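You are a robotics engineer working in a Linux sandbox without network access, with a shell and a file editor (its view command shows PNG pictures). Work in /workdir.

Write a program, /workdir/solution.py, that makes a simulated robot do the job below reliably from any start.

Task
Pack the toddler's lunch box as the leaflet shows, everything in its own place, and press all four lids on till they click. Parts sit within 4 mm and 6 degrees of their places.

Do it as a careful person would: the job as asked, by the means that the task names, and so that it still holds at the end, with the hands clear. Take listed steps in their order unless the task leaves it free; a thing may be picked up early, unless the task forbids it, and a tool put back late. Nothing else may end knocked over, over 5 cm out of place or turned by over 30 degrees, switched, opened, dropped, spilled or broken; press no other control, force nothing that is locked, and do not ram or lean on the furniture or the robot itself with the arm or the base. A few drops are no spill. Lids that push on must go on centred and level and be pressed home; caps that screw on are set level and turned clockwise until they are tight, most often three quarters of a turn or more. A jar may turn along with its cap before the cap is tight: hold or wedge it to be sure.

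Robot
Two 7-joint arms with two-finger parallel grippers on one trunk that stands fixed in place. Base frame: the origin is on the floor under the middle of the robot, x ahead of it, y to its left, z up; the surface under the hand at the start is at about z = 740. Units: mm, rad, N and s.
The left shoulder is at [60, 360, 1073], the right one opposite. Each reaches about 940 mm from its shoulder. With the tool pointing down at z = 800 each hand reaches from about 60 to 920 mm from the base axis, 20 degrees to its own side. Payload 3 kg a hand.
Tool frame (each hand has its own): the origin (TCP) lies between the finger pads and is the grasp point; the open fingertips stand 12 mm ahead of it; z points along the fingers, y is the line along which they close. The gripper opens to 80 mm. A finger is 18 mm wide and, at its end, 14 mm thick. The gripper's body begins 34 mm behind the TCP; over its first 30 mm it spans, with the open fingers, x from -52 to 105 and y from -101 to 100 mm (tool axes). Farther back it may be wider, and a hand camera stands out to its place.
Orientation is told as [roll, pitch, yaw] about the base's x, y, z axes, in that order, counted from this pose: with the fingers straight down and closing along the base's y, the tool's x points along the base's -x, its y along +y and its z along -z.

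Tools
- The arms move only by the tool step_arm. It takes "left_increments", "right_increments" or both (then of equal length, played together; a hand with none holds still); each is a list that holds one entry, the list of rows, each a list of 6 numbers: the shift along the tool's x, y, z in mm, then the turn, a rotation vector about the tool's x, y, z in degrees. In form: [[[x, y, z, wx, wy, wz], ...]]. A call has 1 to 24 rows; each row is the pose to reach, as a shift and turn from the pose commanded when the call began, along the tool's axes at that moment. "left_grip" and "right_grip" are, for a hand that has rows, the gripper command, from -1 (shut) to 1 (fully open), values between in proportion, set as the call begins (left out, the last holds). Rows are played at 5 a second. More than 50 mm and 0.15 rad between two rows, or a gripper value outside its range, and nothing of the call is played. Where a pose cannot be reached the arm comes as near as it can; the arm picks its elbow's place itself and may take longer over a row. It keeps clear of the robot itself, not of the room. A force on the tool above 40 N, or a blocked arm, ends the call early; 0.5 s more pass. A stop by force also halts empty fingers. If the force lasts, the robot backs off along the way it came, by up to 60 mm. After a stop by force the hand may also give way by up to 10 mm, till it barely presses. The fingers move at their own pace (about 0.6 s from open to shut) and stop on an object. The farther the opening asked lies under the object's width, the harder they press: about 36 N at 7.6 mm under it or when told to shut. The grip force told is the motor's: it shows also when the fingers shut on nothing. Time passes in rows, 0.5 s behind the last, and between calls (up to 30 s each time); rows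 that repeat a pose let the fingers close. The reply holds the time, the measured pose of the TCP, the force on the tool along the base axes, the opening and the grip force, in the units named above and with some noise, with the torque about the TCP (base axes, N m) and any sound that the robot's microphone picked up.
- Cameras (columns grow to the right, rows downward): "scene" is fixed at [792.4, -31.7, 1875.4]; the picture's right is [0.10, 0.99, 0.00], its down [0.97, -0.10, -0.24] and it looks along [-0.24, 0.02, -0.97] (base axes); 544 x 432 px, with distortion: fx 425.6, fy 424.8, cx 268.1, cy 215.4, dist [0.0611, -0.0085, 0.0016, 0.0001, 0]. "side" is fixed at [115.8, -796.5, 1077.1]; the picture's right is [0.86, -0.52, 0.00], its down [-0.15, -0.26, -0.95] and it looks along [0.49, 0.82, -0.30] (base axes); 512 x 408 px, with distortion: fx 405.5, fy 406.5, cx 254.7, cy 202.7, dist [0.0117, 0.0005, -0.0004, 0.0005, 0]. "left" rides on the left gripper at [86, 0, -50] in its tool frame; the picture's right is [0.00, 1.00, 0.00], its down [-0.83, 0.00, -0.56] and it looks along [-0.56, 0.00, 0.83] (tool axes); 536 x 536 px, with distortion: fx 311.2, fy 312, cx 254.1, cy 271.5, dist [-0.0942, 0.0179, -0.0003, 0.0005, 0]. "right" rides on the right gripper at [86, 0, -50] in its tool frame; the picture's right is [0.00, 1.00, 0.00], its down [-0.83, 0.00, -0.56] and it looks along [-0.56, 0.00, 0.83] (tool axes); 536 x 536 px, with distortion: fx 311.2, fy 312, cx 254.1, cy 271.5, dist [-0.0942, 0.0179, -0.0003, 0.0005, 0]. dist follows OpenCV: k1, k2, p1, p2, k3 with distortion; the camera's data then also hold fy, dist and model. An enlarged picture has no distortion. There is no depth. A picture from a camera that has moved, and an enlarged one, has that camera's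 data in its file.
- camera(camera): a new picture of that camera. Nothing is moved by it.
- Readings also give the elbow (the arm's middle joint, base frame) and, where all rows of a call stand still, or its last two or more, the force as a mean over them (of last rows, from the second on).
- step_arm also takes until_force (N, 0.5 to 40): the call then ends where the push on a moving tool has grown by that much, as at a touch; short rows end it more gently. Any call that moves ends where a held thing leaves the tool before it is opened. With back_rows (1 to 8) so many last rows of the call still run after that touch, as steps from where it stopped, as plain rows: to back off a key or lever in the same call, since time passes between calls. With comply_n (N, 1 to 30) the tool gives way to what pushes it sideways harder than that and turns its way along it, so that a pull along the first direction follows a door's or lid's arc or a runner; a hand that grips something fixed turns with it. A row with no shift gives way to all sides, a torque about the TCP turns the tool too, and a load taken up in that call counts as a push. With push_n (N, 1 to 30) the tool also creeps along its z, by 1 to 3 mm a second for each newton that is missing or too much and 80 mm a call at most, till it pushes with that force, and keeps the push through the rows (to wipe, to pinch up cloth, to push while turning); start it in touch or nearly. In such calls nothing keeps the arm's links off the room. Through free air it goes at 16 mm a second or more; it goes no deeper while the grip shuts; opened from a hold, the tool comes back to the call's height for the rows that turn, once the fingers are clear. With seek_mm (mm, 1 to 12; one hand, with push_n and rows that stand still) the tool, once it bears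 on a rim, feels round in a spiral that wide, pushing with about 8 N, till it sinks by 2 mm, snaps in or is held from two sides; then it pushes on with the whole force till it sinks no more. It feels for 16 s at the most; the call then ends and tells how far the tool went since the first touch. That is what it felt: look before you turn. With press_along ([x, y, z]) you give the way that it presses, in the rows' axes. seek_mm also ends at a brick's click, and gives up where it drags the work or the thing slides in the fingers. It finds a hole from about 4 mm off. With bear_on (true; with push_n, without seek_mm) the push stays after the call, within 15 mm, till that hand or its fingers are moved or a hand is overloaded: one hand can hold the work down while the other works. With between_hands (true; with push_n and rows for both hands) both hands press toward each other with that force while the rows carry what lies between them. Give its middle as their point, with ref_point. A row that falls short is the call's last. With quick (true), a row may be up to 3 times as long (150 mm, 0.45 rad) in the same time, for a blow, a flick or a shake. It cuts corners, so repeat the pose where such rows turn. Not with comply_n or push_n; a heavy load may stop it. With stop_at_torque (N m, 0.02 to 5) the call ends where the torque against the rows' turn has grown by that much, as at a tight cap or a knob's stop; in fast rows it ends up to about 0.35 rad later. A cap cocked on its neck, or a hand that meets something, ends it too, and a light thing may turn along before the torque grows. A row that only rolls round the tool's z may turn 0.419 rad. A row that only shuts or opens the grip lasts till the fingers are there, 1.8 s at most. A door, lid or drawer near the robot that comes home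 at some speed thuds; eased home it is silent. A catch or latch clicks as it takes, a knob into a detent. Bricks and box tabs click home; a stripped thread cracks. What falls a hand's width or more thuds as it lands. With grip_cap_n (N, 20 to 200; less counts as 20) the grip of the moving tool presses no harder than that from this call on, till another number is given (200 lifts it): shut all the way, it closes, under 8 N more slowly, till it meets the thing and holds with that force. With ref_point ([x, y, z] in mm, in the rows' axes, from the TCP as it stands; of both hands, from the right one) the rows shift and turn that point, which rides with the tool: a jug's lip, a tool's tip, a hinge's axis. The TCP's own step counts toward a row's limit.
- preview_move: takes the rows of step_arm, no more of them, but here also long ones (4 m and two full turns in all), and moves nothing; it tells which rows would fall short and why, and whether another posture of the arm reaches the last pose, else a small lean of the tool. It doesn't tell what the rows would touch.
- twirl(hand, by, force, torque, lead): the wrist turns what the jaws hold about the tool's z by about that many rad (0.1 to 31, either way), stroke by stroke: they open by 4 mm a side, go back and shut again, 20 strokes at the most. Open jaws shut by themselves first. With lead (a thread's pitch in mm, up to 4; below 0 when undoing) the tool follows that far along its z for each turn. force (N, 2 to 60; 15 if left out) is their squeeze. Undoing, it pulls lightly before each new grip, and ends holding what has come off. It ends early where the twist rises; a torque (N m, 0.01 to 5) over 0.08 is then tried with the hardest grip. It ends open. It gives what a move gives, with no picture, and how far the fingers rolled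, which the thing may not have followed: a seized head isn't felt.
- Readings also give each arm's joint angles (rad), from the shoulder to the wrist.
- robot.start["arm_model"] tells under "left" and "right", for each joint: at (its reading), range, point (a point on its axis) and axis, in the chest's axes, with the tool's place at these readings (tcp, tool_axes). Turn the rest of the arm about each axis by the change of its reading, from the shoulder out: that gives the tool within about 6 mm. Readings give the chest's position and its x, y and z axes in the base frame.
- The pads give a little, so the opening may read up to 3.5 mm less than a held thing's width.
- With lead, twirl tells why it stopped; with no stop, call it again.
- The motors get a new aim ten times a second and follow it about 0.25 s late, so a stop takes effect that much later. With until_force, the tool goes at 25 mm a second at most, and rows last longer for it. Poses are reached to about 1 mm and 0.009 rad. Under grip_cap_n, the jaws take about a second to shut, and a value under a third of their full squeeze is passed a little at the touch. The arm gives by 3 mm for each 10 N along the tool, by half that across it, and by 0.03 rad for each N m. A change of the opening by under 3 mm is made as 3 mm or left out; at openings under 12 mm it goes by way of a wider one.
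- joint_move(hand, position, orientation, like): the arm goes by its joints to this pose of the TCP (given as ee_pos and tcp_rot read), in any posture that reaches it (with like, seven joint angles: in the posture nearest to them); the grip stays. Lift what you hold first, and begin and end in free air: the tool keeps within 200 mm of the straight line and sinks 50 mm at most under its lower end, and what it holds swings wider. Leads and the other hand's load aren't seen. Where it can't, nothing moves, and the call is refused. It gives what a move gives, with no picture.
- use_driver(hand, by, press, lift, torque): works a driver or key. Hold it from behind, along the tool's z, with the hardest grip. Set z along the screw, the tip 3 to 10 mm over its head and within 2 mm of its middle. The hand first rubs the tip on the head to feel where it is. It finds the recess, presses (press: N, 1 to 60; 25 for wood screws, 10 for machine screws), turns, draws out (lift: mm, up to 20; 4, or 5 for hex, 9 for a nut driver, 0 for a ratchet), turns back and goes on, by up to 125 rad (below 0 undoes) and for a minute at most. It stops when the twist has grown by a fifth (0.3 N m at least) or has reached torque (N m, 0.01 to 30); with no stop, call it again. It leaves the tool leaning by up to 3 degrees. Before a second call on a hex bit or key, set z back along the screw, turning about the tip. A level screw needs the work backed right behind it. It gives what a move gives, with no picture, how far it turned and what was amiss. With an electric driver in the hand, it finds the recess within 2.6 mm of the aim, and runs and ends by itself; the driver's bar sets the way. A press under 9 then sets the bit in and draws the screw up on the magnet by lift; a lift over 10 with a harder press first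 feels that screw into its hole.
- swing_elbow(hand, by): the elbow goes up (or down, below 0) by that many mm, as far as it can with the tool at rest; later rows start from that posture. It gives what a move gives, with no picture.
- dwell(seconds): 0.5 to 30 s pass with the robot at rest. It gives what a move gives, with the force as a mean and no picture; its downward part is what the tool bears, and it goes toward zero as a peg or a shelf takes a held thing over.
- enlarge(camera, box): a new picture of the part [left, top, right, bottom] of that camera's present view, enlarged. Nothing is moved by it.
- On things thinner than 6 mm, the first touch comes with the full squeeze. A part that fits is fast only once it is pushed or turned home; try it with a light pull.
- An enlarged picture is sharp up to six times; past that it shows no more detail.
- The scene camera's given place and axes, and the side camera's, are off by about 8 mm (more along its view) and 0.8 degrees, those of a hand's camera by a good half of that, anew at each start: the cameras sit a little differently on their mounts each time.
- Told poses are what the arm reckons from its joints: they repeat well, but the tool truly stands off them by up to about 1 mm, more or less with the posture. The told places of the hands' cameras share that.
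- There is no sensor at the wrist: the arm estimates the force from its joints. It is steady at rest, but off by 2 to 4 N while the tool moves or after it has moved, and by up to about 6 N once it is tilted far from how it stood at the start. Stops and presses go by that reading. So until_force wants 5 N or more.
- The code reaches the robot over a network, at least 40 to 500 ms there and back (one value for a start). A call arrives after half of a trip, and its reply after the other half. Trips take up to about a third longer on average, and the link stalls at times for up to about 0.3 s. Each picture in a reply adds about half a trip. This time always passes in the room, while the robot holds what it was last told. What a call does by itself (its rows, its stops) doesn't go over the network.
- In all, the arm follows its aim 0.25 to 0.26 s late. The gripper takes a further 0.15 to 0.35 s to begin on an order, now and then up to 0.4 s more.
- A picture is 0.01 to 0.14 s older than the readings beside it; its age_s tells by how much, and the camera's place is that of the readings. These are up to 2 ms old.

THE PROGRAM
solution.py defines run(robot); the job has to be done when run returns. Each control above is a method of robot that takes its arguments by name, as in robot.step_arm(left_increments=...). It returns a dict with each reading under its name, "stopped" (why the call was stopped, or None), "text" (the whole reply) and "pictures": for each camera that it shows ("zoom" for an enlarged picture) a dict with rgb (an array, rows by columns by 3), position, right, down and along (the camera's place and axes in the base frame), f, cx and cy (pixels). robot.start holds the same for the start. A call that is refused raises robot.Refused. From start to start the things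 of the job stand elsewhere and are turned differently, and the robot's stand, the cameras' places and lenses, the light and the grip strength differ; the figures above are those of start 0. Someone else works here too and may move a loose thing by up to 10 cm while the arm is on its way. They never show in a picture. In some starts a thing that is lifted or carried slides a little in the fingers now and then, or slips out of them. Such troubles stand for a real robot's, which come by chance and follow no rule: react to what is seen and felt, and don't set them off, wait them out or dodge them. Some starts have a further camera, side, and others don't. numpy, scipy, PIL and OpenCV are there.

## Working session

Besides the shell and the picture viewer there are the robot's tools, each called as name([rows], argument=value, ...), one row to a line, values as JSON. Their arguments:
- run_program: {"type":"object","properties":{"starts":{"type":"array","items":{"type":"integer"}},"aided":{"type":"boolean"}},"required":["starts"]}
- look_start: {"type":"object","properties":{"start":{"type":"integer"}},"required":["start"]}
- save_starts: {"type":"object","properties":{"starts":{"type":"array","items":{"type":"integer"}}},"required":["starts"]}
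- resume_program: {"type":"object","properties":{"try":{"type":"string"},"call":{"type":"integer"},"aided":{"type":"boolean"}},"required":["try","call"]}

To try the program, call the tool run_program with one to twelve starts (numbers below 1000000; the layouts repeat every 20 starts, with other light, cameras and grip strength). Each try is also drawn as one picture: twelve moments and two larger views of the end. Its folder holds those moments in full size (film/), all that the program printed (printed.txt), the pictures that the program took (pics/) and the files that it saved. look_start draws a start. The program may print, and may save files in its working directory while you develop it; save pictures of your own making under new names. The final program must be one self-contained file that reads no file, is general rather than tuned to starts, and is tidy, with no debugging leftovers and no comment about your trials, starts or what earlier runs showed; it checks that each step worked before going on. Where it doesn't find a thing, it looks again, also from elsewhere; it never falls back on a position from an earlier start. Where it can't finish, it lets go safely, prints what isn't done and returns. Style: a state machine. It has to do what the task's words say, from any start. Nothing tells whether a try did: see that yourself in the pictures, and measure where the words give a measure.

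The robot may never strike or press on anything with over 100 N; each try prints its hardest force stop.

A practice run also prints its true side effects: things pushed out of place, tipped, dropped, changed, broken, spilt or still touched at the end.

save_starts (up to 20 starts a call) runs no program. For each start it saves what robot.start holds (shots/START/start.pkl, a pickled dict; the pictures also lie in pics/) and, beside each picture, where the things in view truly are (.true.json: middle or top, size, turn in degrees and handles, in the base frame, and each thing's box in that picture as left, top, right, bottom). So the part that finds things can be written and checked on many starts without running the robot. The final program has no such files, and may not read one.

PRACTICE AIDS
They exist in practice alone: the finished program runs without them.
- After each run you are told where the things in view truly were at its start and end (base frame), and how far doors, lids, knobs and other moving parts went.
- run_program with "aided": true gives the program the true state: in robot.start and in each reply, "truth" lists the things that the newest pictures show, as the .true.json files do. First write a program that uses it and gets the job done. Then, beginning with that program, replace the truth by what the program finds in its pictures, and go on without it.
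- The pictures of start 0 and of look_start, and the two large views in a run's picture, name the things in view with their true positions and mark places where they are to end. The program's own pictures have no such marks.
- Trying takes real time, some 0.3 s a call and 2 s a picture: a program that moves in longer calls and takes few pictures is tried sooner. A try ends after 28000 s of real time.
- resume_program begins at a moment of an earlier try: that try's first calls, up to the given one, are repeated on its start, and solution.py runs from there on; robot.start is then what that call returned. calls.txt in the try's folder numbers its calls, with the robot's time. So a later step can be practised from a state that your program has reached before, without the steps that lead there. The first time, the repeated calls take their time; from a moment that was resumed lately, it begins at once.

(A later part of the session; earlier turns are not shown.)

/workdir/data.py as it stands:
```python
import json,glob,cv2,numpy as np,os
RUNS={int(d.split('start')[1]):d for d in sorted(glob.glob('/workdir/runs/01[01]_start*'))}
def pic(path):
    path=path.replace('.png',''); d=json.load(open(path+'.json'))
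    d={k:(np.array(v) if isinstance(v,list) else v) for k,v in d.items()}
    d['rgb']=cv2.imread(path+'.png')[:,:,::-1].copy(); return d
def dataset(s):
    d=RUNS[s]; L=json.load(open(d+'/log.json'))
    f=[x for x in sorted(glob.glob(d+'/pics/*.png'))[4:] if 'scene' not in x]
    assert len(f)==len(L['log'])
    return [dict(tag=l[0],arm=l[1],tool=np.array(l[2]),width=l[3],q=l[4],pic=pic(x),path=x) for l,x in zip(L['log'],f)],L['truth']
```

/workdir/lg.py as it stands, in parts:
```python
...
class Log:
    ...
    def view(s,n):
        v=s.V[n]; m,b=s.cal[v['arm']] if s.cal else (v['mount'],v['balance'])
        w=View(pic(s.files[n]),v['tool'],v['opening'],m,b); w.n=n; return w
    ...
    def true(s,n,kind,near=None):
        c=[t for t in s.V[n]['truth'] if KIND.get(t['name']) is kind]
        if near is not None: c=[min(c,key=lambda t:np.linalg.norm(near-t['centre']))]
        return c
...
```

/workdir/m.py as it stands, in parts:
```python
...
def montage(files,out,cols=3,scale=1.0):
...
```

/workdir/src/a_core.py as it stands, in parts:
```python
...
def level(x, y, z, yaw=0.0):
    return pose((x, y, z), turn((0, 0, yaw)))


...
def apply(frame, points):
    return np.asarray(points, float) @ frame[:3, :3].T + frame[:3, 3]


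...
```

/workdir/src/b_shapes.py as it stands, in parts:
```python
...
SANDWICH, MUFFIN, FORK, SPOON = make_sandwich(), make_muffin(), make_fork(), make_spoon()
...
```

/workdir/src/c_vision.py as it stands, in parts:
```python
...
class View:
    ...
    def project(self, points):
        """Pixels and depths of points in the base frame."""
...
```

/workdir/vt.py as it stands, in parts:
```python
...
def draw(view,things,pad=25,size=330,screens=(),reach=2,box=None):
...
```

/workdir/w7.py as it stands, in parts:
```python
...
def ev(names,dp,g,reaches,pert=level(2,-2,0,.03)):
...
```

View /workdir/a.png

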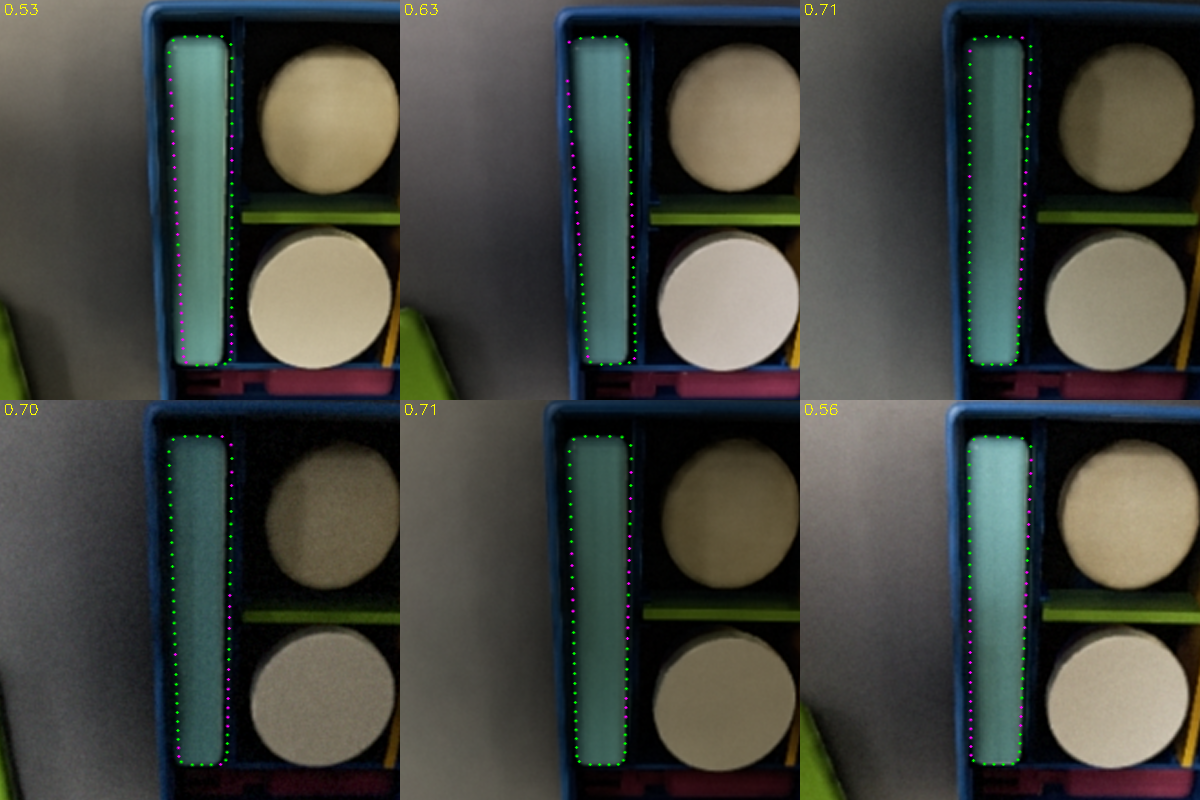

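```bash
cd /workdir; python - <<'E'
from w7 import *
for dp,g in ((.1,1),(.6,1),(.6,.8),(.6,.6)): ev(['ice pack'],dp,g,(8,5,4,3.5)); ev(['ice pack'],dp,g,(8,5,4,3.5),pert=level(-3,2,0,-.03))
E
```

```text
ice pack   d0.1 g1.00 score min [0.22, 0.22, 0.26] med 0.48 n32 err med 3.8 top [4.8 4.9 5. ] yaw 6.8
ice pack   d0.1 g1.00 score min [0.23, 0.28, 0.28] med 0.47 n32 err med 4.3 top [7.1 7.2 7.4] yaw 6.2
ice pack   d0.6 g1.00 score min [0.3, 0.37, 0.39] med 0.50 n32 err med 1.3 top [2.3 2.5 2.9] yaw 2.3
ice pack   d0.6 g1.00 score min [0.33, 0.35, 0.38] med 0.50 n32 err med 1.3 top [2.3 2.5 2.6] yaw 2.0
ice pack   d0.6 g0.80 score min [0.15, 0.18, 0.27] med 0.50 n32 err med 1.8 top [3.4 4.2 5. ] yaw 4.6
ice pack   d0.6 g0.80 score min [0.27, 0.29, 0.33] med 0.49 n32 err med 1.7 top [3.3 3.4 5.2] yaw 2.5
ice pack   d0.6 g0.60 score min [0.1, 0.11, 0.14] med 0.38 n32 err med 2.2 top [4.2 4.2 5.2] yaw 5.3
ice pack   d0.6 g0.60 score min [0.08, 0.16, 0.19] med 0.42 n32 err med 2.4 top [4.4 4.4 6.6] yaw 7.8
```

```bash
cd /workdir; cat > w12.py <<'E'
from lg import *
L=Log('031_start75'); ims=[]
for n in (387,389,400,402,404,406,408,414):
    v=L.view(n); T=L.true(n,SPOON)
    f=[f1 for w,k,f0,f1,s,vs in L.fits if k=='spoon' and vs[-1]==(n if n not in(400,402,404) else 406)][0]
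    p=v.project(apply(f,[[10,0,8]]))[0][0]; d=v.project(apply(f,[[10,0,8]]))[1][0]
    ims.append(draw(v,[],size=400,box=(*p,60*311/d)) if 0 else cv2.warpAffine(v.raw[:,:,::-1].copy(),np.array([[1,0,0],[0,1,0.]])*(k:=400/(2*60*311/d))+[[0,0,200-k*p[0]],[0,0,200-k*p[1]]],(400,400),flags=cv2.INTER_CUBIC))
montage(ims,'a.png',4)
E
python w12.py
```

```text
(no output)
```

View /workdir/a.png

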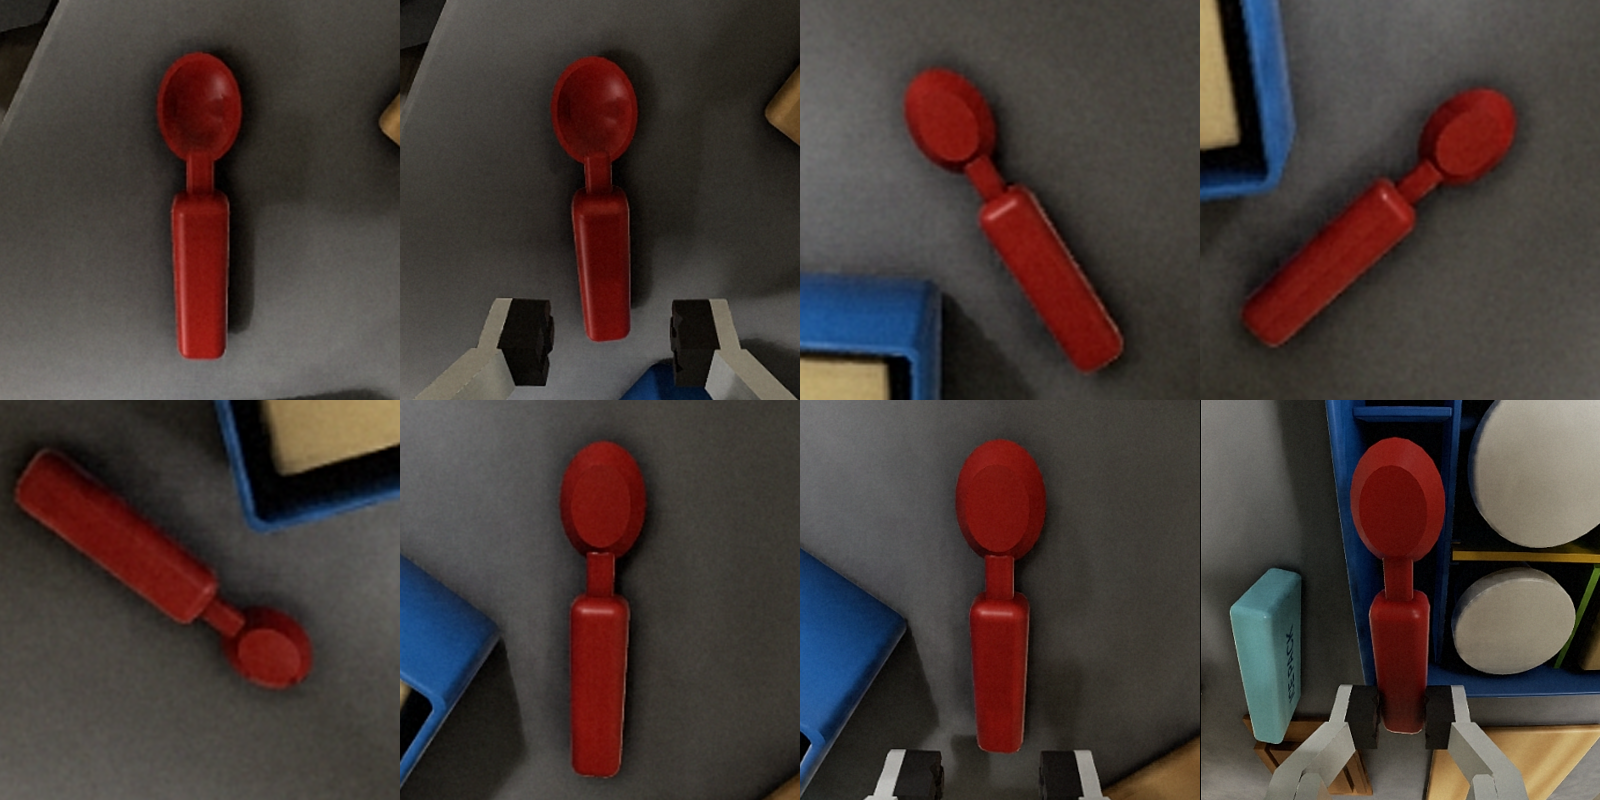

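```bash
cd /workdir; ls; wc -l src/*; cat build.sh; cat src/a_core.py src/b_shapes.py
```

```text
a.png
b.png
bak
board.png
build.sh
c.png
col.py
collect.py
cover.png
cut.pkl
cut2.pkl
data.py
dbg.py
dbg.txt
devlib.py
e1.py
e2.py
e3.py
e4.py
e5.py
e6.py
e7.py
ed.py
geo.py
gs.py
hook.txt
hook_dent.txt
leaf.png
leaf.py
leafref.png
lg.py
m.py
meas.py
meas2.py
pics
rep.py
runs
sh.py
shots
shp.py
shp2.py
solution.py
src
st.py
start0
t1.py
t10.py
t2.py
t3.py
t4.py
t5.py
t6.py
t7.py
t8.py
t9.py
tr.py
u1.py
u2.py
u3.py
u4.py
u5.py
u6.py
u7.py
u8.py
u9.py
v1.py
v2.py
v3.py
v4.py
v5.py
v6.py
v7.py
v8.py
v9.py
vt.py
w1.py
w10.py
w11.py
w12.py
w2.py
w3.py
w4.py
w5.py
w6.py
w7.py
w8.py
w9.py
world20.pkl
world21.pkl
world22.pkl
world23.pkl
world24.pkl
world25.pkl
world26.pkl
world27.pkl
world28.pkl
world29.pkl
world31.pkl
world34.pkl
world38.pkl
  242 src/a_core.py
  157 src/b_shapes.py
  326 src/c_vision.py
  157 src/d_search.py
  367 src/e_plan.py
  208 src/f_bench.py
  410 src/g_packer.py
 1867 total
#!/bin/bash
# build.sh [final | resume RUNDIR CALL]
cd /workdir
cat src/*.py > solution.py
if [ "$1" != final ]; then
  if [ "$1" = resume ]; then python -c "
import pickle;z=pickle.load(open('runs/$2/log.pkl','rb'))['snaps'];print('RESUME=(%r,%d)'%(pickle.dumps(z[$3]).hex(),$3))" >> solution.py; fi
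  cat dbg.py >> solution.py
fi
python -c "import runpy;runpy.run_path('solution.py')" && wc -l solution.py
"""Packs a toddler's lunch box as its leaflet shows, with two arms and their hand cameras.

The program is a state machine (class Packer). It calibrates both hand cameras on the box,
surveys the table, and takes each part through find, plan, grasp, carry, set, press and check.
Poses are 4 x 4 matrices in the base frame; lengths are in mm, angles in rad, forces in N.
"""
from contextlib import suppress
from copy import copy
from dataclasses import dataclass, field
from functools import cached_property, lru_cache
from itertools import product

import cv2
import numpy as np
from scipy.spatial.transform import Rotation

TABLE = 740.0
DEG = np.pi / 180
UP = np.array([0.0, 0.0, 1.0])


# ----------------------------------------------------------------------------- geometry

def turn(vector):
    """Rotation matrix of a rotation vector."""
    return cv2.Rodrigues(np.asarray(vector, float))[0]


def turn_vector(matrix):
    return Rotation.from_matrix(matrix).as_rotvec()


def pose(position=(0, 0, 0), rotation=None):
    result = np.eye(4)
    result[:3, 3] = position
    if rotation is not None:
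        result[:3, :3] = rotation
    return result


def level(x, y, z, yaw=0.0):
    return pose((x, y, z), turn((0, 0, yaw)))


def inverse(frame):
    return pose(-frame[:3, :3].T @ frame[:3, 3], frame[:3, :3].T)


def apply(frame, points):
    return np.asarray(points, float) @ frame[:3, :3].T + frame[:3, 3]


def shifted(frame, shift):
    return pose(frame[:3, 3] + shift, frame[:3, :3])


def raised_to(frame, height):
    return shifted(frame, UP * (height - frame[2, 3]))


def unit(vector):
    return vector / (np.linalg.norm(vector, axis=-1, keepdims=True) + 1e-12)


def wrap(angle, period=2 * np.pi):
    return (angle + period / 2) % period - period / 2


def lean_of(axis):
    """The horizontal rotation vector that takes the vertical to this axis."""
    across = np.array([-axis[1], axis[0], 0.0])
    return unit(across) * np.arctan2(np.linalg.norm(across), axis[2])


def tilt_of(frame):
    return np.arccos(np.clip(frame[2, 2], -1, 1))


def yaw_of(frame):
    upright = turn(-lean_of(frame[:3, 2])) @ frame[:3, :3]
    return np.arctan2(upright[1, 0], upright[0, 0])


def gap(first, second):
    """Horizontal distance between two poses."""
    return np.linalg.norm(first[:2, 3] - second[:2, 3])


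def angle_between(first, second):
    return np.arccos(np.clip((np.trace(first[:3, :3].T @ second[:3, :3]) - 1) / 2, -1, 1))


def disc(radius):
    return cv2.getStructuringElement(cv2.MORPH_ELLIPSE, (2 * radius + 1,) * 2)


DOWN = pose(rotation=np.diag([-1.0, 1.0, -1.0]))


def tool(position, yaw, lean=(0, 0, 0)):
    """Tool pose with the fingers down, turned by yaw and then leant by a rotation vector."""
    return pose(position, turn(lean) @ turn((0, 0, yaw))) @ DOWN


# ----------------------------------------------------------------------------- arms

STILL = [0.0] * 6
FINGERTIP = 12.0            # ahead of the TCP
OUT_OF_REACH = "out of reach"


class Fault(Exception):
    """A step did not work; the state machine decides what follows."""


class Arm:
    """One arm: what it can reach, its straight moves and its gripper."""

    HAND, WRIST, UPPER_ARM, FOREARM, SPAN = 207.0, 88.0, 327.0, 393.0, 715.0
    ELBOW_ROOM = 290.0      # kept from the other hand's home

    def __init__(self, robot, name, readings):
        self.robot, self.name, self.readings = robot, name, readings
        self.side = 1 if name == "left" else -1
        self.shoulder = np.array([60.0, 360.0 * self.side, 1073.0])
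        self.home = tool((380, 440 * self.side, 1060), 0)
        self.mount, self.balance = np.zeros(6), np.ones(3)      # its camera's pose error and colour cast
        self.handicap = 0.0                                     # added to the cost of its plans
        self.clicked = False

    def read(self, key):
        return self.readings[f"{self.name}_{key}"]

    @property
    def pose(self):
        rotation = Rotation.from_euler("xyz", self.read("tcp_rot")).as_matrix()
        return pose(self.read("ee_pos"), rotation) @ DOWN

    @property
    def opening(self):
        return self.read("grip_width")

    @property
    def wound(self):
        """How far the upper arm has crept round its own axis."""
        return abs(self.read("joint angles")[2])

    def bearing(self, position):
        offset = position - self.shoulder
        return np.arctan2(offset[1], offset[0])

    def twist(self, frame):
        """The hand's turn from the middle of the last joint's range."""
        return wrap(yaw_of(frame @ DOWN) - self.bearing(frame[:3, 3]) + self.side * 45 * DEG)

    def reserve(self, frame):
        """How much farther the arm could stretch at this pose."""
        axis = frame[:3, 2]
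        offset = frame[:3, 3] - self.HAND * axis - self.shoulder
        along = offset @ axis
        across = np.sqrt(max(offset @ offset - along ** 2, 0))
        return self.SPAN - np.hypot(along, across - self.WRIST)

    def wrist_bend(self, frame):
        """About how far the hand is bent in from the line of the forearm."""
        offset = frame[:3, 3] - self.HAND * frame[:3, 2] - self.shoulder
        outward = unit(offset * (1, 1, 0))
        across, rise = offset @ outward - self.WRIST, offset[2]
        span = np.hypot(across, rise)
        opening = np.arccos(np.clip((self.FOREARM ** 2 + span ** 2 - self.UPPER_ARM ** 2) / (2 * self.FOREARM * span), -1, 1))
        return 78 * DEG + np.arctan2(rise, across) - opening - np.arcsin(frame[:3, 2] @ outward)

    def reaches(self, frame):
        return (0 < self.reserve(frame) < 540 and abs(self.twist(frame)) < 157 * DEG
                and self.wrist_bend(frame) > -22 * DEG
                and np.linalg.norm(frame[:2, 3] * (1, -1) - self.home[:2, 3]) > self.ELBOW_ROOM)

    def within_reach(self, frame):
        """The pose, drawn in towards the shoulder as far as need be."""
        inward = unit((self.shoulder - frame[:3, 3]) * (1, 1, 0))
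        nearer = (shifted(frame, distance * inward) for distance in range(0, 300, 10))
        return next((near for near in nearer if self.reaches(near) and self.reserve(near) > 12), frame)

    def line(self, start, end, step):
        """Poses from start to end, turning the way that the last joint allows."""
        ends = []
        for frame in (start, end):
            yaw = self.twist(frame) + self.bearing(frame[:3, 3]) - self.side * 45 * DEG
            ends.append(np.r_[frame[:3, 3], yaw, lean_of(-frame[:3, 2])])
        change = ends[1] - ends[0]
        angle = abs(change[3]) + np.linalg.norm(change[4:])
        count = int(np.ceil(max(np.linalg.norm(change[:3]) / step, angle / 0.135, 1)))
        values = ends[0] + np.arange(1, count + 1)[:, None] / count * change
        return [tool(value[:3], value[3], value[4:]) for value in values]

    def rows(self, frames):
        steps = inverse(self.pose) @ np.array(frames)
        return [[*map(float, step[:3, 3]), *map(float, turn_vector(step[:3, :3]) / DEG)] for step in steps]

    def call(self, rows, opening=None, **options):
        if opening is not None:
            options[f"{self.name}_grip"] = float(np.clip(opening / 40 - 1, -1, 1))
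        reply = self.robot.step_arm(**{f"{self.name}_increments": [rows]}, **options)
        self.readings.update(reply)
        self.clicked |= "snap" in reply["text"].partition("heard")[2]
        return reply

    def move(self, *goals, step=45.0, **options):
        """Goes through the goals in straight lines; returns why it stopped early, or None."""
        frames, start = [], self.pose
        for goal in goals:
            frames += self.line(start, goal, step)
            start = goal
        frames.append(start)
        for first in range(0, len(frames), 24):
            reply = self.call(self.rows(frames[first:first + 24]), **options)
            if reply["stopped"]:
                return reply["stopped"]
            if OUT_OF_REACH in reply["text"] and np.linalg.norm(
                    self.pose[:3, 3] - frames[first:first + 24][-1][:3, 3]) > 3:
                return OUT_OF_REACH
        return None

    def grip(self, opening, rows=3):
        """Drives the jaws to this opening with the arm at rest."""
        if self.call([STILL] * rows, opening)["stopped"]:
            self.call([STILL] * rows)

    def holds(self, soft=False):
        """Whether the jaws press on something. The press on soft food is faint, so it is felt several times."""
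        for _ in range(4):
            if self.read("grip_force") > (0.5 if soft else 5) and self.opening > 1.5:
                return True
            self.readings.update(self.robot.dwell(seconds=0.5))
        return False

    def unwind(self):
        """Brings the joints back to their plain posture; the hand has to be at home."""
        plain = [0.25 * self.side, -0.7, 0.0, 2.73, 0.0, 1.1, 0.25 * self.side]
        with suppress(self.robot.Refused):
            self.readings.update(self.robot.joint_move(
                hand=self.name, position=self.read("ee_pos"), orientation=self.read("tcp_rot"), like=plain))


# ----------------------------------------------------------------------------- the parts

def ring(length, width, radius, z, steps=6):
    """A rectangle with round corners (a circle if the radius is half its size) at height z."""
    angles = np.linspace(0, np.pi / 2, steps)
    corners = []
    for quarter, (sx, sy) in enumerate([(1, 1), (-1, 1), (-1, -1), (1, -1)]):
        a = angles + quarter * np.pi / 2
        corners.append(np.c_[sx * (length / 2 - radius) + radius * np.cos(a),
                             sy * (width / 2 - radius) + radius * np.sin(a), np.full(steps, z)])
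    return np.vstack(corners)


def circle(radius, z):
    return ring(2 * radius, 2 * radius, radius, z, 13)


def slab(length, width, height, corner, edge, at=(0, 0, 0)):
    """Surface points of an upright block or disc with rounded edges, its foot at `at`."""
    rings = []
    for angle in np.linspace(0, np.pi / 2, 4):
        inset, rise = edge * (1 - np.cos(angle)), edge * (1 - np.sin(angle))
        for z in (rise, height - rise):
            rings.append(ring(length - 2 * inset, width - 2 * inset, max(corner - inset, 0), z,
                              13 if corner > 10 else 4))
    return np.vstack(rings) + at


def block(x, y, z):
    """The eight corners of a block given by its extents."""
    return np.array([(a, b, c) for a in x for b in y for c in z], float)


def lying(points, rotation):
    """The frame of a body that is turned by a rotation vector and rests on the level z = 0."""
    frame = pose(rotation=turn(rotation))
    placed = apply(frame, points)
    return shifted(frame, -np.r_[(placed.min(0) + placed.max(0))[:2] / 2, placed[:, 2].min()])


@dataclass(eq=False)
class Kind:
    """A sort of thing. Its frame stands in the middle of its foot, x along its length."""
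    name: str
    colour: str
    symmetry: int                               # equal turns about z; 0 for round
    hulls: list                                 # convex bodies that show: (points, colour)
    faces: list = field(default_factory=list)   # flat faces, anticlockwise: (points, colour)
    solids: list = None                         # convex bodies that hide things and stop the hand
    count: int = 1
    falls: tuple = ()                           # turns to the other ways in which it may be lying
    tumbles: tuple = ()                         # and to those in which it may land when dropped

    def __post_init__(self):
        self.solids = self.solids or [points for points, _ in self.hulls]
        self.points = np.vstack([points for points, _ in self.hulls])
        self.centres = [(points.min(0) + points.max(0)) / 2 for points, _ in self.hulls]
        self.size = np.ptp(self.points, axis=0)
        self.middle = np.array([0, 0, self.size[2] / 2])
        self.rests = [np.eye(4)] + [lying(self.points, np.array(fall) * DEG) for fall in self.falls]
        self.landings = self.rests + [lying(self.points, np.array(fall) * DEG) for fall in self.tumbles]


def gripped(kind, opening):
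    """A thing as it looks in the jaws: soft food is squeezed, and the long divider's sides mirror the box."""
    if kind is LONG_DIVIDER:
        return Kind(kind.name, kind.colour, kind.symmetry, [(kind.points, "mirroring lime")])
    scale = (1, min((opening + 1) / kind.size[1], 1) if kind in FOOD else 1, 1)
    hulls, faces = ([(points * scale, colour) for points, colour in parts] for parts in (kind.hulls, kind.faces))
    return Kind(kind.name, kind.colour, kind.symmetry, hulls, faces)


def crown(kind):
    """A thing as it looks in a compartment, where its sides are in the dark."""
    colour = "reddish" if kind in CUTLERY else kind.colour
    tops = [(points[points[:, 2] > points[:, 2].max() - 2], colour) for points, _ in kind.hulls]
    return Kind(kind.name, colour, kind.symmetry, tops)


def make_pot(colour):
    body = np.vstack([circle(21.8, 0), circle(23, 3.5), circle(25, 38)])
    return Kind(f"{colour} pot", colour, 0, [(body, colour)], tumbles=([0, 87, 0],))


def make_disc(name, diameter, height, edge, count):
    return Kind(name, "white", 0, [(slab(diameter, diameter, height, diameter / 2, edge), "white")],
                [(circle(diameter / 2 - 0.15, height - 0.7 * edge), "white")], count=count)


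def make_divider(name, colour, length, count):
    body = np.vstack([ring(length - 8, 3.4, 0, 0, 1), ring(length, 3.4, 0, 5, 1), ring(length, 3.4, 0, 36, 1)])
    return Kind(name, colour, 2, [(body, colour)], count=count, tumbles=([90, 0, 0],))


def make_fork():
    handle, head = slab(63, 16.5, 15.5, 3.3, 3.3, (-20.5, 0, 0)), slab(30, 22, 4, 1.5, 1.5, (37, 0, 4.8))
    return Kind("fork", "pink", 1, [(handle, "pink"), (head, "pink")])


def make_spoon():
    handle = slab(63, 16.5, 15.5, 3.3, 3.3, (-20.5, 0, 0))
    bowl = [circle(12 * np.cos(a), 9.3 - 6.7 * np.sin(a)) * (1.2, 1, 1) + (37.3, 0, 0) for a in (0, 0.4, 0.8, 1.2)]
    return Kind("spoon", "red", 1, [(handle, "red"), (np.vstack(bowl), "red")])


def make_sandwich():
    jam = np.array([[25, -22, 9.7], [25, 22, 9.7], [25, 22, 14], [25, -22, 14]])
    faces = [(apply(level(0, 0, 0, k * np.pi / 2), jam), "jam") for k in range(4)]
    return Kind("sandwich", "bread", 4, [(slab(50, 50, 22, 3, 2.5), "bread")], faces, count=2)


def make_muffin():
    dome = [circle(25.3 * np.cos(a), 25.5 + 16 * np.sin(a)) for a in np.radians([0, 15, 30, 45, 60, 75, 88])]
    case = np.vstack([circle(17.8, 0), circle(24.3, 25.3)])
    return Kind("muffin", "brown", 0, [(np.vstack(dome), "brown"), (case, "white")], falls=([0, 75, 0],))


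def make_box():
    body = np.vstack([ring(172, 238, 5, 1.3), ring(172, 238, 5, RIM - 1), ring(170.6, 236.6, 4.4, RIM)])
    walls = [block((s * 83, s * 86), (-119, 119), (0, RIM)) for s in (-1, 1)]
    walls += [block((-86, 86), (s * 116, s * 119), (0, RIM)) for s in (-1, 1)]
    return Kind("lunch box", "blue", 1, [(body, "blue")], solids=walls + PARTITIONS)


def make_cover():
    plate = slab(245.5, 180, 13, 8, 5)
    return Kind("box lid", "lime", 2, [(plate, "lime")], solids=[plate, block((-45, 45), (-7, 7), (13, 38))])


def make_leaflet():
    """It leans back from its foot, along its own y."""
    sheet = np.array([(x, 150 * k, 2 + 265 * k) for x in (-210.5, 210.5) for k in (0, 1)])
    steps = [block((-208, 208), (2.5 * k + 4, 155), (0, 4.5 * k + 4.5)) for k in range(60)]
    return Kind("leaflet", "white", 1, [(sheet, "white")], solids=steps)


FLOOR, RIM, SLOTS = 4.0, 56.0, (-36, 0, 36)
PARTITIONS = [block((47, 50), (-116, 116), (0, 40)), block((-83, 47), (-90, -87), (0, 40)),
              block((50, 83), (-1.5, 1.5), (0, 40))]
BOX, COVER, LEAFLET = make_box(), make_cover(), make_leaflet()
BOARD = Kind("cutting board", "wood", 2, [(slab(250, 165, 10, 4, 3), "wood")])
RACK = Kind("rack", "tan", 2, [(slab(170, 106, 6, 1, 1), "tan")],
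            solids=[block((-85, 85), (-53, 53), (0, 6))] + [
                block((-50, 50), (y + s * 3, y + s * 9), (0, 17)) for y in SLOTS for s in (-1, 1)])
LONG_DIVIDER = make_divider("long divider", "lime", 201, 1)
SHORT_DIVIDER = make_divider("short divider", "yellow", 128, 2)
ORANGE_POT, GREEN_POT, PURPLE_POT = (make_pot(colour) for colour in ("orange", "green", "purple"))
POT_LID = make_disc("pot lid", 56.7, 11.3, 1.5, 3)
RICE_CAKE = make_disc("rice cake", 50, 16, 2.8, 2)
SANDWICH, MUFFIN, FORK, SPOON = make_sandwich(), make_muffin(), make_fork(), make_spoon()
ICE_PACK = Kind("ice pack", "ice", 2, [(slab(118.3, 20.2, 45.6, 3.7, 3.7), "ice")], tumbles=([90, 0, 0],))
SUPPORTS, DIVIDERS = (BOARD, RACK), (LONG_DIVIDER, SHORT_DIVIDER)
POTS, FOOD, CUTLERY = (ORANGE_POT, GREEN_POT, PURPLE_POT), (RICE_CAKE, SANDWICH, MUFFIN), (FORK, SPOON)
PARTS = (*DIVIDERS, *POTS, POT_LID, *FOOD, *CUTLERY, ICE_PACK)
KINDS = (BOX, LEAFLET, COVER) + SUPPORTS + PARTS
```

```bash
cd /workdir; cat src/g_packer.py
```

```text
# ----------------------------------------------------------------------------- the job

@dataclass
class Step:
    kind: Kind
    place: np.ndarray       # in the box's frame


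NEAR, FAR, CELLS, QUARTER = -51.5, 15.5, (-54.5, 14.5, 83.5), np.pi / 2
STEPS = [
    Step(LONG_DIVIDER, level(-18, 14.5, FLOOR, QUARTER)),
    Step(SHORT_DIVIDER, level(-18, -20, FLOOR)), Step(SHORT_DIVIDER, level(-18, 49, FLOOR)),
    *(Step(pot, level(FAR, cell, FLOOR)) for pot, cell in zip(POTS, CELLS)),
    *(Step(POT_LID, level(FAR, cell, 36.5)) for cell in CELLS),
    Step(MUFFIN, level(NEAR, CELLS[1], FLOOR)),
    Step(RICE_CAKE, level(NEAR, CELLS[0], FLOOR)), Step(SANDWICH, level(NEAR, CELLS[2], FLOOR)),
    Step(RICE_CAKE, level(NEAR, CELLS[0], FLOOR + 16)), Step(SANDWICH, level(NEAR, CELLS[2], FLOOR + 22)),
    Step(FORK, level(66.5, -58.75, FLOOR, -QUARTER)), Step(SPOON, level(66.5, 58.75, FLOOR, -QUARTER)),
    Step(ICE_PACK, level(-18, -103, FLOOR)),
    Step(COVER, level(0, 0, 47, QUARTER)),
]


class Packer:
    """The state machine. Each state is a method that returns the next state, or raises a Fault."""

    MOST_FAULTS, MOST_STATES, MOST_DRAGS = 10, 150, 4      # in one step

    def __init__(self, robot):
        self.robot, self.bench = robot, Bench(robot)
        self.todo, self.flaws = list(STEPS), []
        self.plan = None
        self.taken = self.in_hand = None    # the held part's frame in the tool frame, at first and at present
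        self.last_seen = None               # the middle of a part that has to be looked for
        self.ill_seated = False             # whether that part has to be lifted and set anew
        self.faults = self.states = self.drags = 0

    def run(self):
        state = self.find_box
        while state:
            self.states += 1
            if self.faults > self.MOST_FAULTS or self.states > self.MOST_STATES:
                state = self.finish
            try:
                state = state()
            except (Fault, self.robot.Refused) as fault:
                print(f"{self.kind.name}: {fault}")
                self.faults += 1
                state = self.recover

    @property
    def kind(self):
        return self.todo[0].kind

    @property
    def arm(self):
        return self.plan.arm

    @property
    def load(self):
        return apply(self.in_hand, skin(self.kind))

    @property
    def place(self):
        """Where the present step's part belongs."""
        return self.bench.box.frame @ self.todo[0].place

    @property
    def pot(self):
        """The pot that is nearest to the present step's place."""
        return min((thing for thing in self.bench.packed if thing.kind in POTS), key=lambda pot: gap(pot.frame, self.place))

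    @property
    def goal(self):
        """Where the part is set down: in its place, but a pot's lid where the pot really stands."""
        if self.kind is POT_LID:
            return level(*self.pot.frame[:2, 3], self.place[2, 3])
        return self.place

    # ---- getting to know the table

    def find_box(self):
        bench, views = self.bench, []
        for x, y, arm in product((520, 380, 680), (120, 380), bench.arms):
            views += bench.tour(arm, [tool((x, y * arm.side, 1080), 0)])
            found = search(BOX, views)
            if found and found[0].trust > 0.3:
                bench.box = found[0]
                return self.survey
        raise Fault("the box is not to be seen")

    def survey(self):
        """Calibrates each hand's camera on the box, and finds all the things."""
        bench, views = self.bench, []
        for arm in bench.arms:
            over_box = [tool((*bench.box.middle[:2], z), yaw * arm.side * DEG) @ pose((25, 0, 0))
                        for yaw, z in ((60, 1000), (-20, 960), (-105, 1000))]
            own = bench.tour(arm, bench.stations(arm) + over_box)
            bench.calibrate(arm, own, own[-3:])
            views += own
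        bench.loose = discover(bench.missing(), views, bench.things)
        if any(bench.missing().values()):
            bench.sweep(40)
        return self.find

    def find(self):
        if not self.todo:
            return self.finish
        self.plan = None
        if not any(thing.kind is self.kind for thing in self.bench.loose):
            self.bench.sweep((0, -50, 50)[self.faults % 3])
        return self.choose

    def choose(self):
        bench = self.bench
        plans = [Planner(bench.arms, bench.things, thing, self.goal).best()
                 for thing in bench.loose if thing.kind is self.kind]
        if not any(plans):
            return self.draw_clear
        self.plan = min(filter(None, plans), key=lambda plan: plan.cost)
        return self.approach

    def draw_clear(self):
        """Drags a part from where it is too far or too hemmed in to be taken, a little more firmly each time."""
        bench = self.bench
        self.drags += 1
        for thing in [thing for thing in bench.loose if thing.kind is self.kind]:
            way = clearing(bench.arms, bench.things, thing)
            if way and bench.relocate(thing, [bench.look_down(way.arm, thing)]):
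                way = clearing(bench.arms, bench.things, thing)
                if way and bench.drag(way, self.drags):
                    thing.frame = way.goal
                    bench.relocate(thing, [bench.look_down(way.arm, thing)])
                    return self.choose
            bench.loose.remove(thing)
        raise Fault("there is none that a hand can take")

    # ---- taking a part

    def approach(self):
        bench, plan, arm = self.bench, self.plan, self.arm
        height = max(80, 0.7 * self.kind.size[0])
        try:
            bench.travel(arm, arm.within_reach(shifted(plan.pick.tool, UP * height)), plan.pick.opening)
        except Fault:
            arm.handicap += 30
            raise
        views = [bench.look(arm)]
        if not bench.relocate(plan.thing, views):
            views += bench.tour(arm, [shifted(plan.pick.tool, UP * 200)])
            if not bench.relocate(plan.thing, views):
                bench.loose.remove(plan.thing)
                raise Fault("it is no longer where it was")
        bench.review(plan.thing, views[0])
        return self.close_in if plan.adapt_pick(Terrain(bench.things)) else self.choose

    def close_in(self):
        """A last look, with the fingertips just above the part."""
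        bench, plan, arm, thing = self.bench, self.plan, self.arm, self.plan.thing
        terrain = Terrain(bench.things)
        height = max(clear_height(plan.pick.tool, opening, None, terrain) for opening in (0, plan.pick.opening))
        hover = raised_to(plan.pick.tool, height)
        if arm.move(arm.within_reach(raised_to(hover, max(arm.pose[2, 3], height))), hover, step=25,
                    opening=plan.pick.opening):
            arm.handicap += 30
            raise Fault("the hand does not get to it")
        prior = close_to(thing.frame, thing.kind.middle, (0.7, 0.7, 0.3, 0.003, 0.003, 0.02))
        found = fit(thing.kind, thing.frame, [bench.look(arm)], prior, (4, 2.5, 1.5), bench.screens(thing))
        if found.score < 0.3:
            raise Fault("it is not under the hand")
        thing.frame = found.frame
        return self.grasp if plan.adapt_pick(Terrain(bench.things)) else self.choose

    def grasp(self):
        plan, arm, hold = self.plan, self.arm, HOLDS[self.kind]
        arm.move(raised_to(plan.pick.tool, arm.pose[2, 3]), opening=plan.pick.opening)
        arm.move(plan.pick.tool, step=5, until_force=7)
        if np.linalg.norm(arm.pose[:3, 3] - plan.pick.tool[:3, 3]) > 3:
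            raise Fault("the fingers met something on their way down")
        offset = apply(inverse(arm.pose), plan.pick.tool[:3, 3] - UP * plan.pick.fall) * (1, 0, 1)
        if hold.soft:
            arm.grip(hold.width + 1)
        arm.grip(hold.squeeze)
        if not (hold.soft or arm.holds()) or arm.opening > hold.width + 5:
            raise Fault("the jaws did not get hold of it")
        self.taken = self.in_hand = pose(offset) @ inverse(plan.grasp)
        self.drags = 0
        self.bench.loose.remove(plan.thing)
        return self.carry

    # ---- bringing it to its place

    def holding(self):
        """Whether the part is in the jaws: as they feel, or, for soft food that hardly presses back, as it looks."""
        bench, arm, soft = self.bench, self.arm, HOLDS[self.kind].soft
        return arm.holds(soft) or soft and bench.load_in_hand(
            arm, self.kind, arm.pose @ self.taken, bench.look(arm)).score > 0.55

    def carry(self):
        bench, arm = self.bench, self.arm
        bench.rise(arm, self.load)
        if not self.holding():
            raise Fault("it did not come up with the hand")
        if self.kind is POT_LID and self.faults and self.plan.spot is None:     # its pot may have been shifted
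            bench.go(arm, shifted(self.plan.place.tool, UP * 120), load=self.load)
            bench.measure(self.pot, bench.look(arm))
        bench.go(arm, shifted(self.plan.place.tool, UP * 12), load=self.load)
        if not self.holding():
            raise Fault("it slipped out of the fingers")
        return self.aim

    def aim(self):
        """Measures the part in the hand and the box beneath it."""
        bench, plan, arm = self.bench, self.plan, self.arm
        view = bench.look(arm)
        held = bench.load_in_hand(arm, self.kind, arm.pose @ self.taken, view)
        if held.score < 0.25:
            raise Fault("it is not to be seen in the hand")
        self.in_hand = inverse(arm.pose) @ held.frame
        if plan.spot is not None:
            goals = [(shifted(plan.place.tool, -UP * plan.place.fall) @ inverse(plan.grasp), 0.0)]
        else:
            if self.kind is not COVER and not bench.follow_box(view, [held]):
                bench.go(arm, arm.within_reach(raised_to(arm.pose, 1000)), load=self.load)
                bench.seek_box([bench.look(arm)])
            goals = equals(self.kind, self.goal)
        place = best_place(arm, self.kind, goals, inverse(self.in_hand), Terrain(bench.things), plan.place.tool)
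        if place.cost == np.inf:
            raise Fault("its place is out of reach")
        plan.grasp, plan.place = inverse(self.in_hand), place
        if gap(place.tool, arm.pose) > 12 or angle_between(place.tool, arm.pose) > 12 * DEG or arm.pose[2, 3] > 990:
            return self.carry
        return self.lower

    def lower(self):
        arm, place, hold = self.arm, self.plan.place, HOLDS[self.kind]
        arm.clicked = False
        for _ in range(2):
            arm.move(raised_to(place.tool, arm.pose[2, 3]))
        beyond = -1.0 * (place.fall < 1) if hold.soft else 3.0 * (place.fall < 0.5)
        if self.holding() and not arm.move(shifted(place.tool, UP * 5), step=5, until_force=8):
            arm.move(shifted(place.tool, -UP * beyond), step=2, until_force=8)
        if not self.holding():
            raise Fault("it slipped out of the fingers")
        if arm.pose[2, 3] > place.tool[2, 3] + (8 if self.kind in DIVIDERS else 3.5):
            raise Fault("it does not go down into its place")
        return self.press_cover if self.kind is COVER and self.plan.spot is None else self.release

    def release(self):
        bench, plan, arm = self.bench, self.plan, self.arm
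        frame = shifted(arm.pose, -UP * plan.place.fall) @ self.in_hand
        arm.grip(plan.place.opening)
        self.in_hand, plan.thing.perched = None, plan.spot is None
        plan.thing.frame = self.goal if plan.spot is None else frame
        (bench.packed if plan.spot is None else bench.loose).append(plan.thing)
        arm.move(shifted(arm.pose, UP * 45), step=12)
        return self.placed() if plan.spot is None else self.find

    def placed(self):
        """The state that follows once the part has come to its place."""
        return self.press_lid if self.kind is POT_LID else self.press_divider if self.kind in DIVIDERS else self.check

    # ---- pressing home and checking

    def touch_top(self, aside=0.0):
        """Sets the shut fingertips on the middle of the part; returns how much too high its top stands."""
        arm = self.arm
        top = tool(apply(self.goal, (0, aside, self.kind.size[2] + FINGERTIP)), yaw_of(arm.pose @ DOWN))
        self.bench.go(arm, shifted(top, UP * 12), 0)
        arm.move(shifted(top, UP * 12), step=8, until_force=8)
        arm.move(shifted(top, -UP * 6), step=2, until_force=6)
        return arm.pose[2, 3] - top[2, 3]

    def press_divider(self):
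        excess = self.touch_top(aside=6)
        self.bench.rise(self.arm)
        return self.check if excess < 2.5 else self.take_again("it stands too high")

    def press_lid(self):
        arm = self.arm
        if self.touch_top() < 6:
            arm.call([STILL] * 10, push_n=28)
            if not arm.clicked:
                arm.call([STILL] * 14, push_n=30)
        self.bench.rise(arm)
        return self.check if arm.clicked else self.take_again("it did not click")

    def press_cover(self):
        arm = self.arm
        for _ in range(2):
            arm.call([STILL] * 14, push_n=30)
            if arm.clicked:
                arm.move(shifted(arm.pose, UP * 9), step=3)
                return self.release
        raise Fault("it did not click")

    def take_again(self, reason):
        """The state that follows when the part has not come to sit as it should."""
        print(f"{self.kind.name}: {reason}")
        self.faults += 1
        self.bench.packed.remove(self.plan.thing)
        self.last_seen, self.ill_seated = self.plan.thing.middle, self.kind in (POT_LID, *DIVIDERS)
        return self.seek_dropped

    def check(self):
        """Measures from above whether the part sits in its place."""
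        bench, arm, thing = self.bench, self.arm, self.plan.thing
        view = bench.look_down(arm, thing)
        if self.kind is not COVER and not bench.follow_box(view):
            bench.seek_box([view])
        if not bench.measure(thing, view):
            return self.take_again("it is not to be seen in its place")
        place = nearest_equal(self.kind, self.place, thing.frame)
        shift, angle = gap(place, thing.frame), angle_between(place, thing.frame)
        aside = abs(apply(inverse(place), thing.frame[:3, 3])[1])
        if self.kind in DIVIDERS and (aside > 3.5 or shift > 6 or angle > 4 * DEG):
            return self.take_again("it is not in its slots")
        if self.kind not in (COVER, *DIVIDERS) and (shift > 2.2 + 0.2 * self.drags or angle > 4.2 * DEG):
            if self.drags < self.MOST_DRAGS:
                return self.nudge
            if shift > 4 or angle > 6 * DEG:
                self.flaws.append(f"{self.kind.name} ({shift:.0f} mm, {angle / DEG:.0f} degrees off)")
        return self.next_step

    def nudge(self):
        """Drags the part to its place, a little more firmly each time."""
        bench, thing = self.bench, self.plan.thing
        place = nearest_equal(self.kind, self.place, thing.frame)
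        terrain = Terrain([other for other in bench.things if other is not thing])
        self.drags += 1
        for arm in sorted(bench.arms, key=lambda arm: arm is not self.arm):
            way = best_drag(arm, thing, place, terrain)
            if way:
                if bench.drag(way, self.drags - 1):
                    break
                return self.take_again("it has not gone down into its place")
        return self.check

    def next_step(self):
        self.todo.pop(0)
        self.faults = self.states = self.drags = 0
        for arm in self.bench.arms:
            arm.handicap = 0.0
        return self.find

    # ---- when something went wrong, and at the end

    def recover(self):
        bench = self.bench
        if not bench.loose and not bench.packed and not self.plan:
            return self.survey if bench.box and self.faults % 2 else self.find_box
        if not self.plan:
            return self.find
        arm = self.arm
        if self.in_hand is None:
            arm.grip(max(self.plan.pick.opening, arm.opening))
            bench.rise(arm)
            return self.placed() if self.plan.thing in bench.packed else self.find
        if not self.holding():
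            self.last_seen, self.ill_seated = apply(arm.pose @ self.in_hand, self.kind.middle), False
            self.in_hand = None
            bench.rise(arm)
            return self.seek_dropped
        if self.faults % 3 == 0 or self.kind in (COVER, *DIVIDERS) and gap(arm.pose, self.place) < 70:
            self.plan.set_aside(inverse(self.in_hand), bench.things, bench.arms)
        return self.carry

    def seek_dropped(self):
        """Looks for a part that has left the fingers, first where it did so, then where it was taken."""
        bench, plan, arm = self.bench, self.plan, self.arm
        found = Thing(self.kind, self.goal, perched=True)
        if not (self.kind in CUTLERY and gap(pose(self.last_seen), self.goal) < 25
                and bench.measure(found, bench.look_down(arm, found))):
            found = bench.seek_dropped(arm, self.kind, self.last_seen)
        if not found and gap(pose(self.last_seen), plan.thing.frame) > 80:
            found = bench.seek_dropped(arm, self.kind, plan.thing.middle)
        if not found:
            return self.find
        place = nearest_equal(self.kind, self.goal, found.frame)
        if (self.ill_seated or self.kind is COVER or np.linalg.norm(place[:3, 3] - found.frame[:3, 3]) > 12
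                or angle_between(place, found.frame) > 25 * DEG):
            bench.loose.append(found)
            return self.find
        plan.thing, found.frame = found, level(*found.frame[:2, 3], place[2, 3], yaw_of(found.frame))
        bench.packed.append(found)
        return self.placed()

    def finish(self):
        """Puts down what is still held, clears the hands, and says how the job stands."""
        bench = self.bench
        if self.in_hand is not None:
            with suppress(Fault, self.robot.Refused):
                self.plan.set_aside(inverse(self.in_hand), bench.things, bench.arms)
                self.carry()
            with suppress(self.robot.Refused):
                arm = self.arm
                arm.move(raised_to(arm.pose, TABLE + FINGERTIP), step=5, until_force=6)
                arm.grip(HOLDS[self.kind].release)
                bench.rise(arm)
        for arm in bench.arms:
            with suppress(Fault, self.robot.Refused):
                bench.park(arm)
        left = self.flaws + [step.kind.name for step in self.todo]
        print("Not done: " + ", ".join(left) if left else "The lunch box is packed and shut.")


def run(robot):
    Packer(robot).run()
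```

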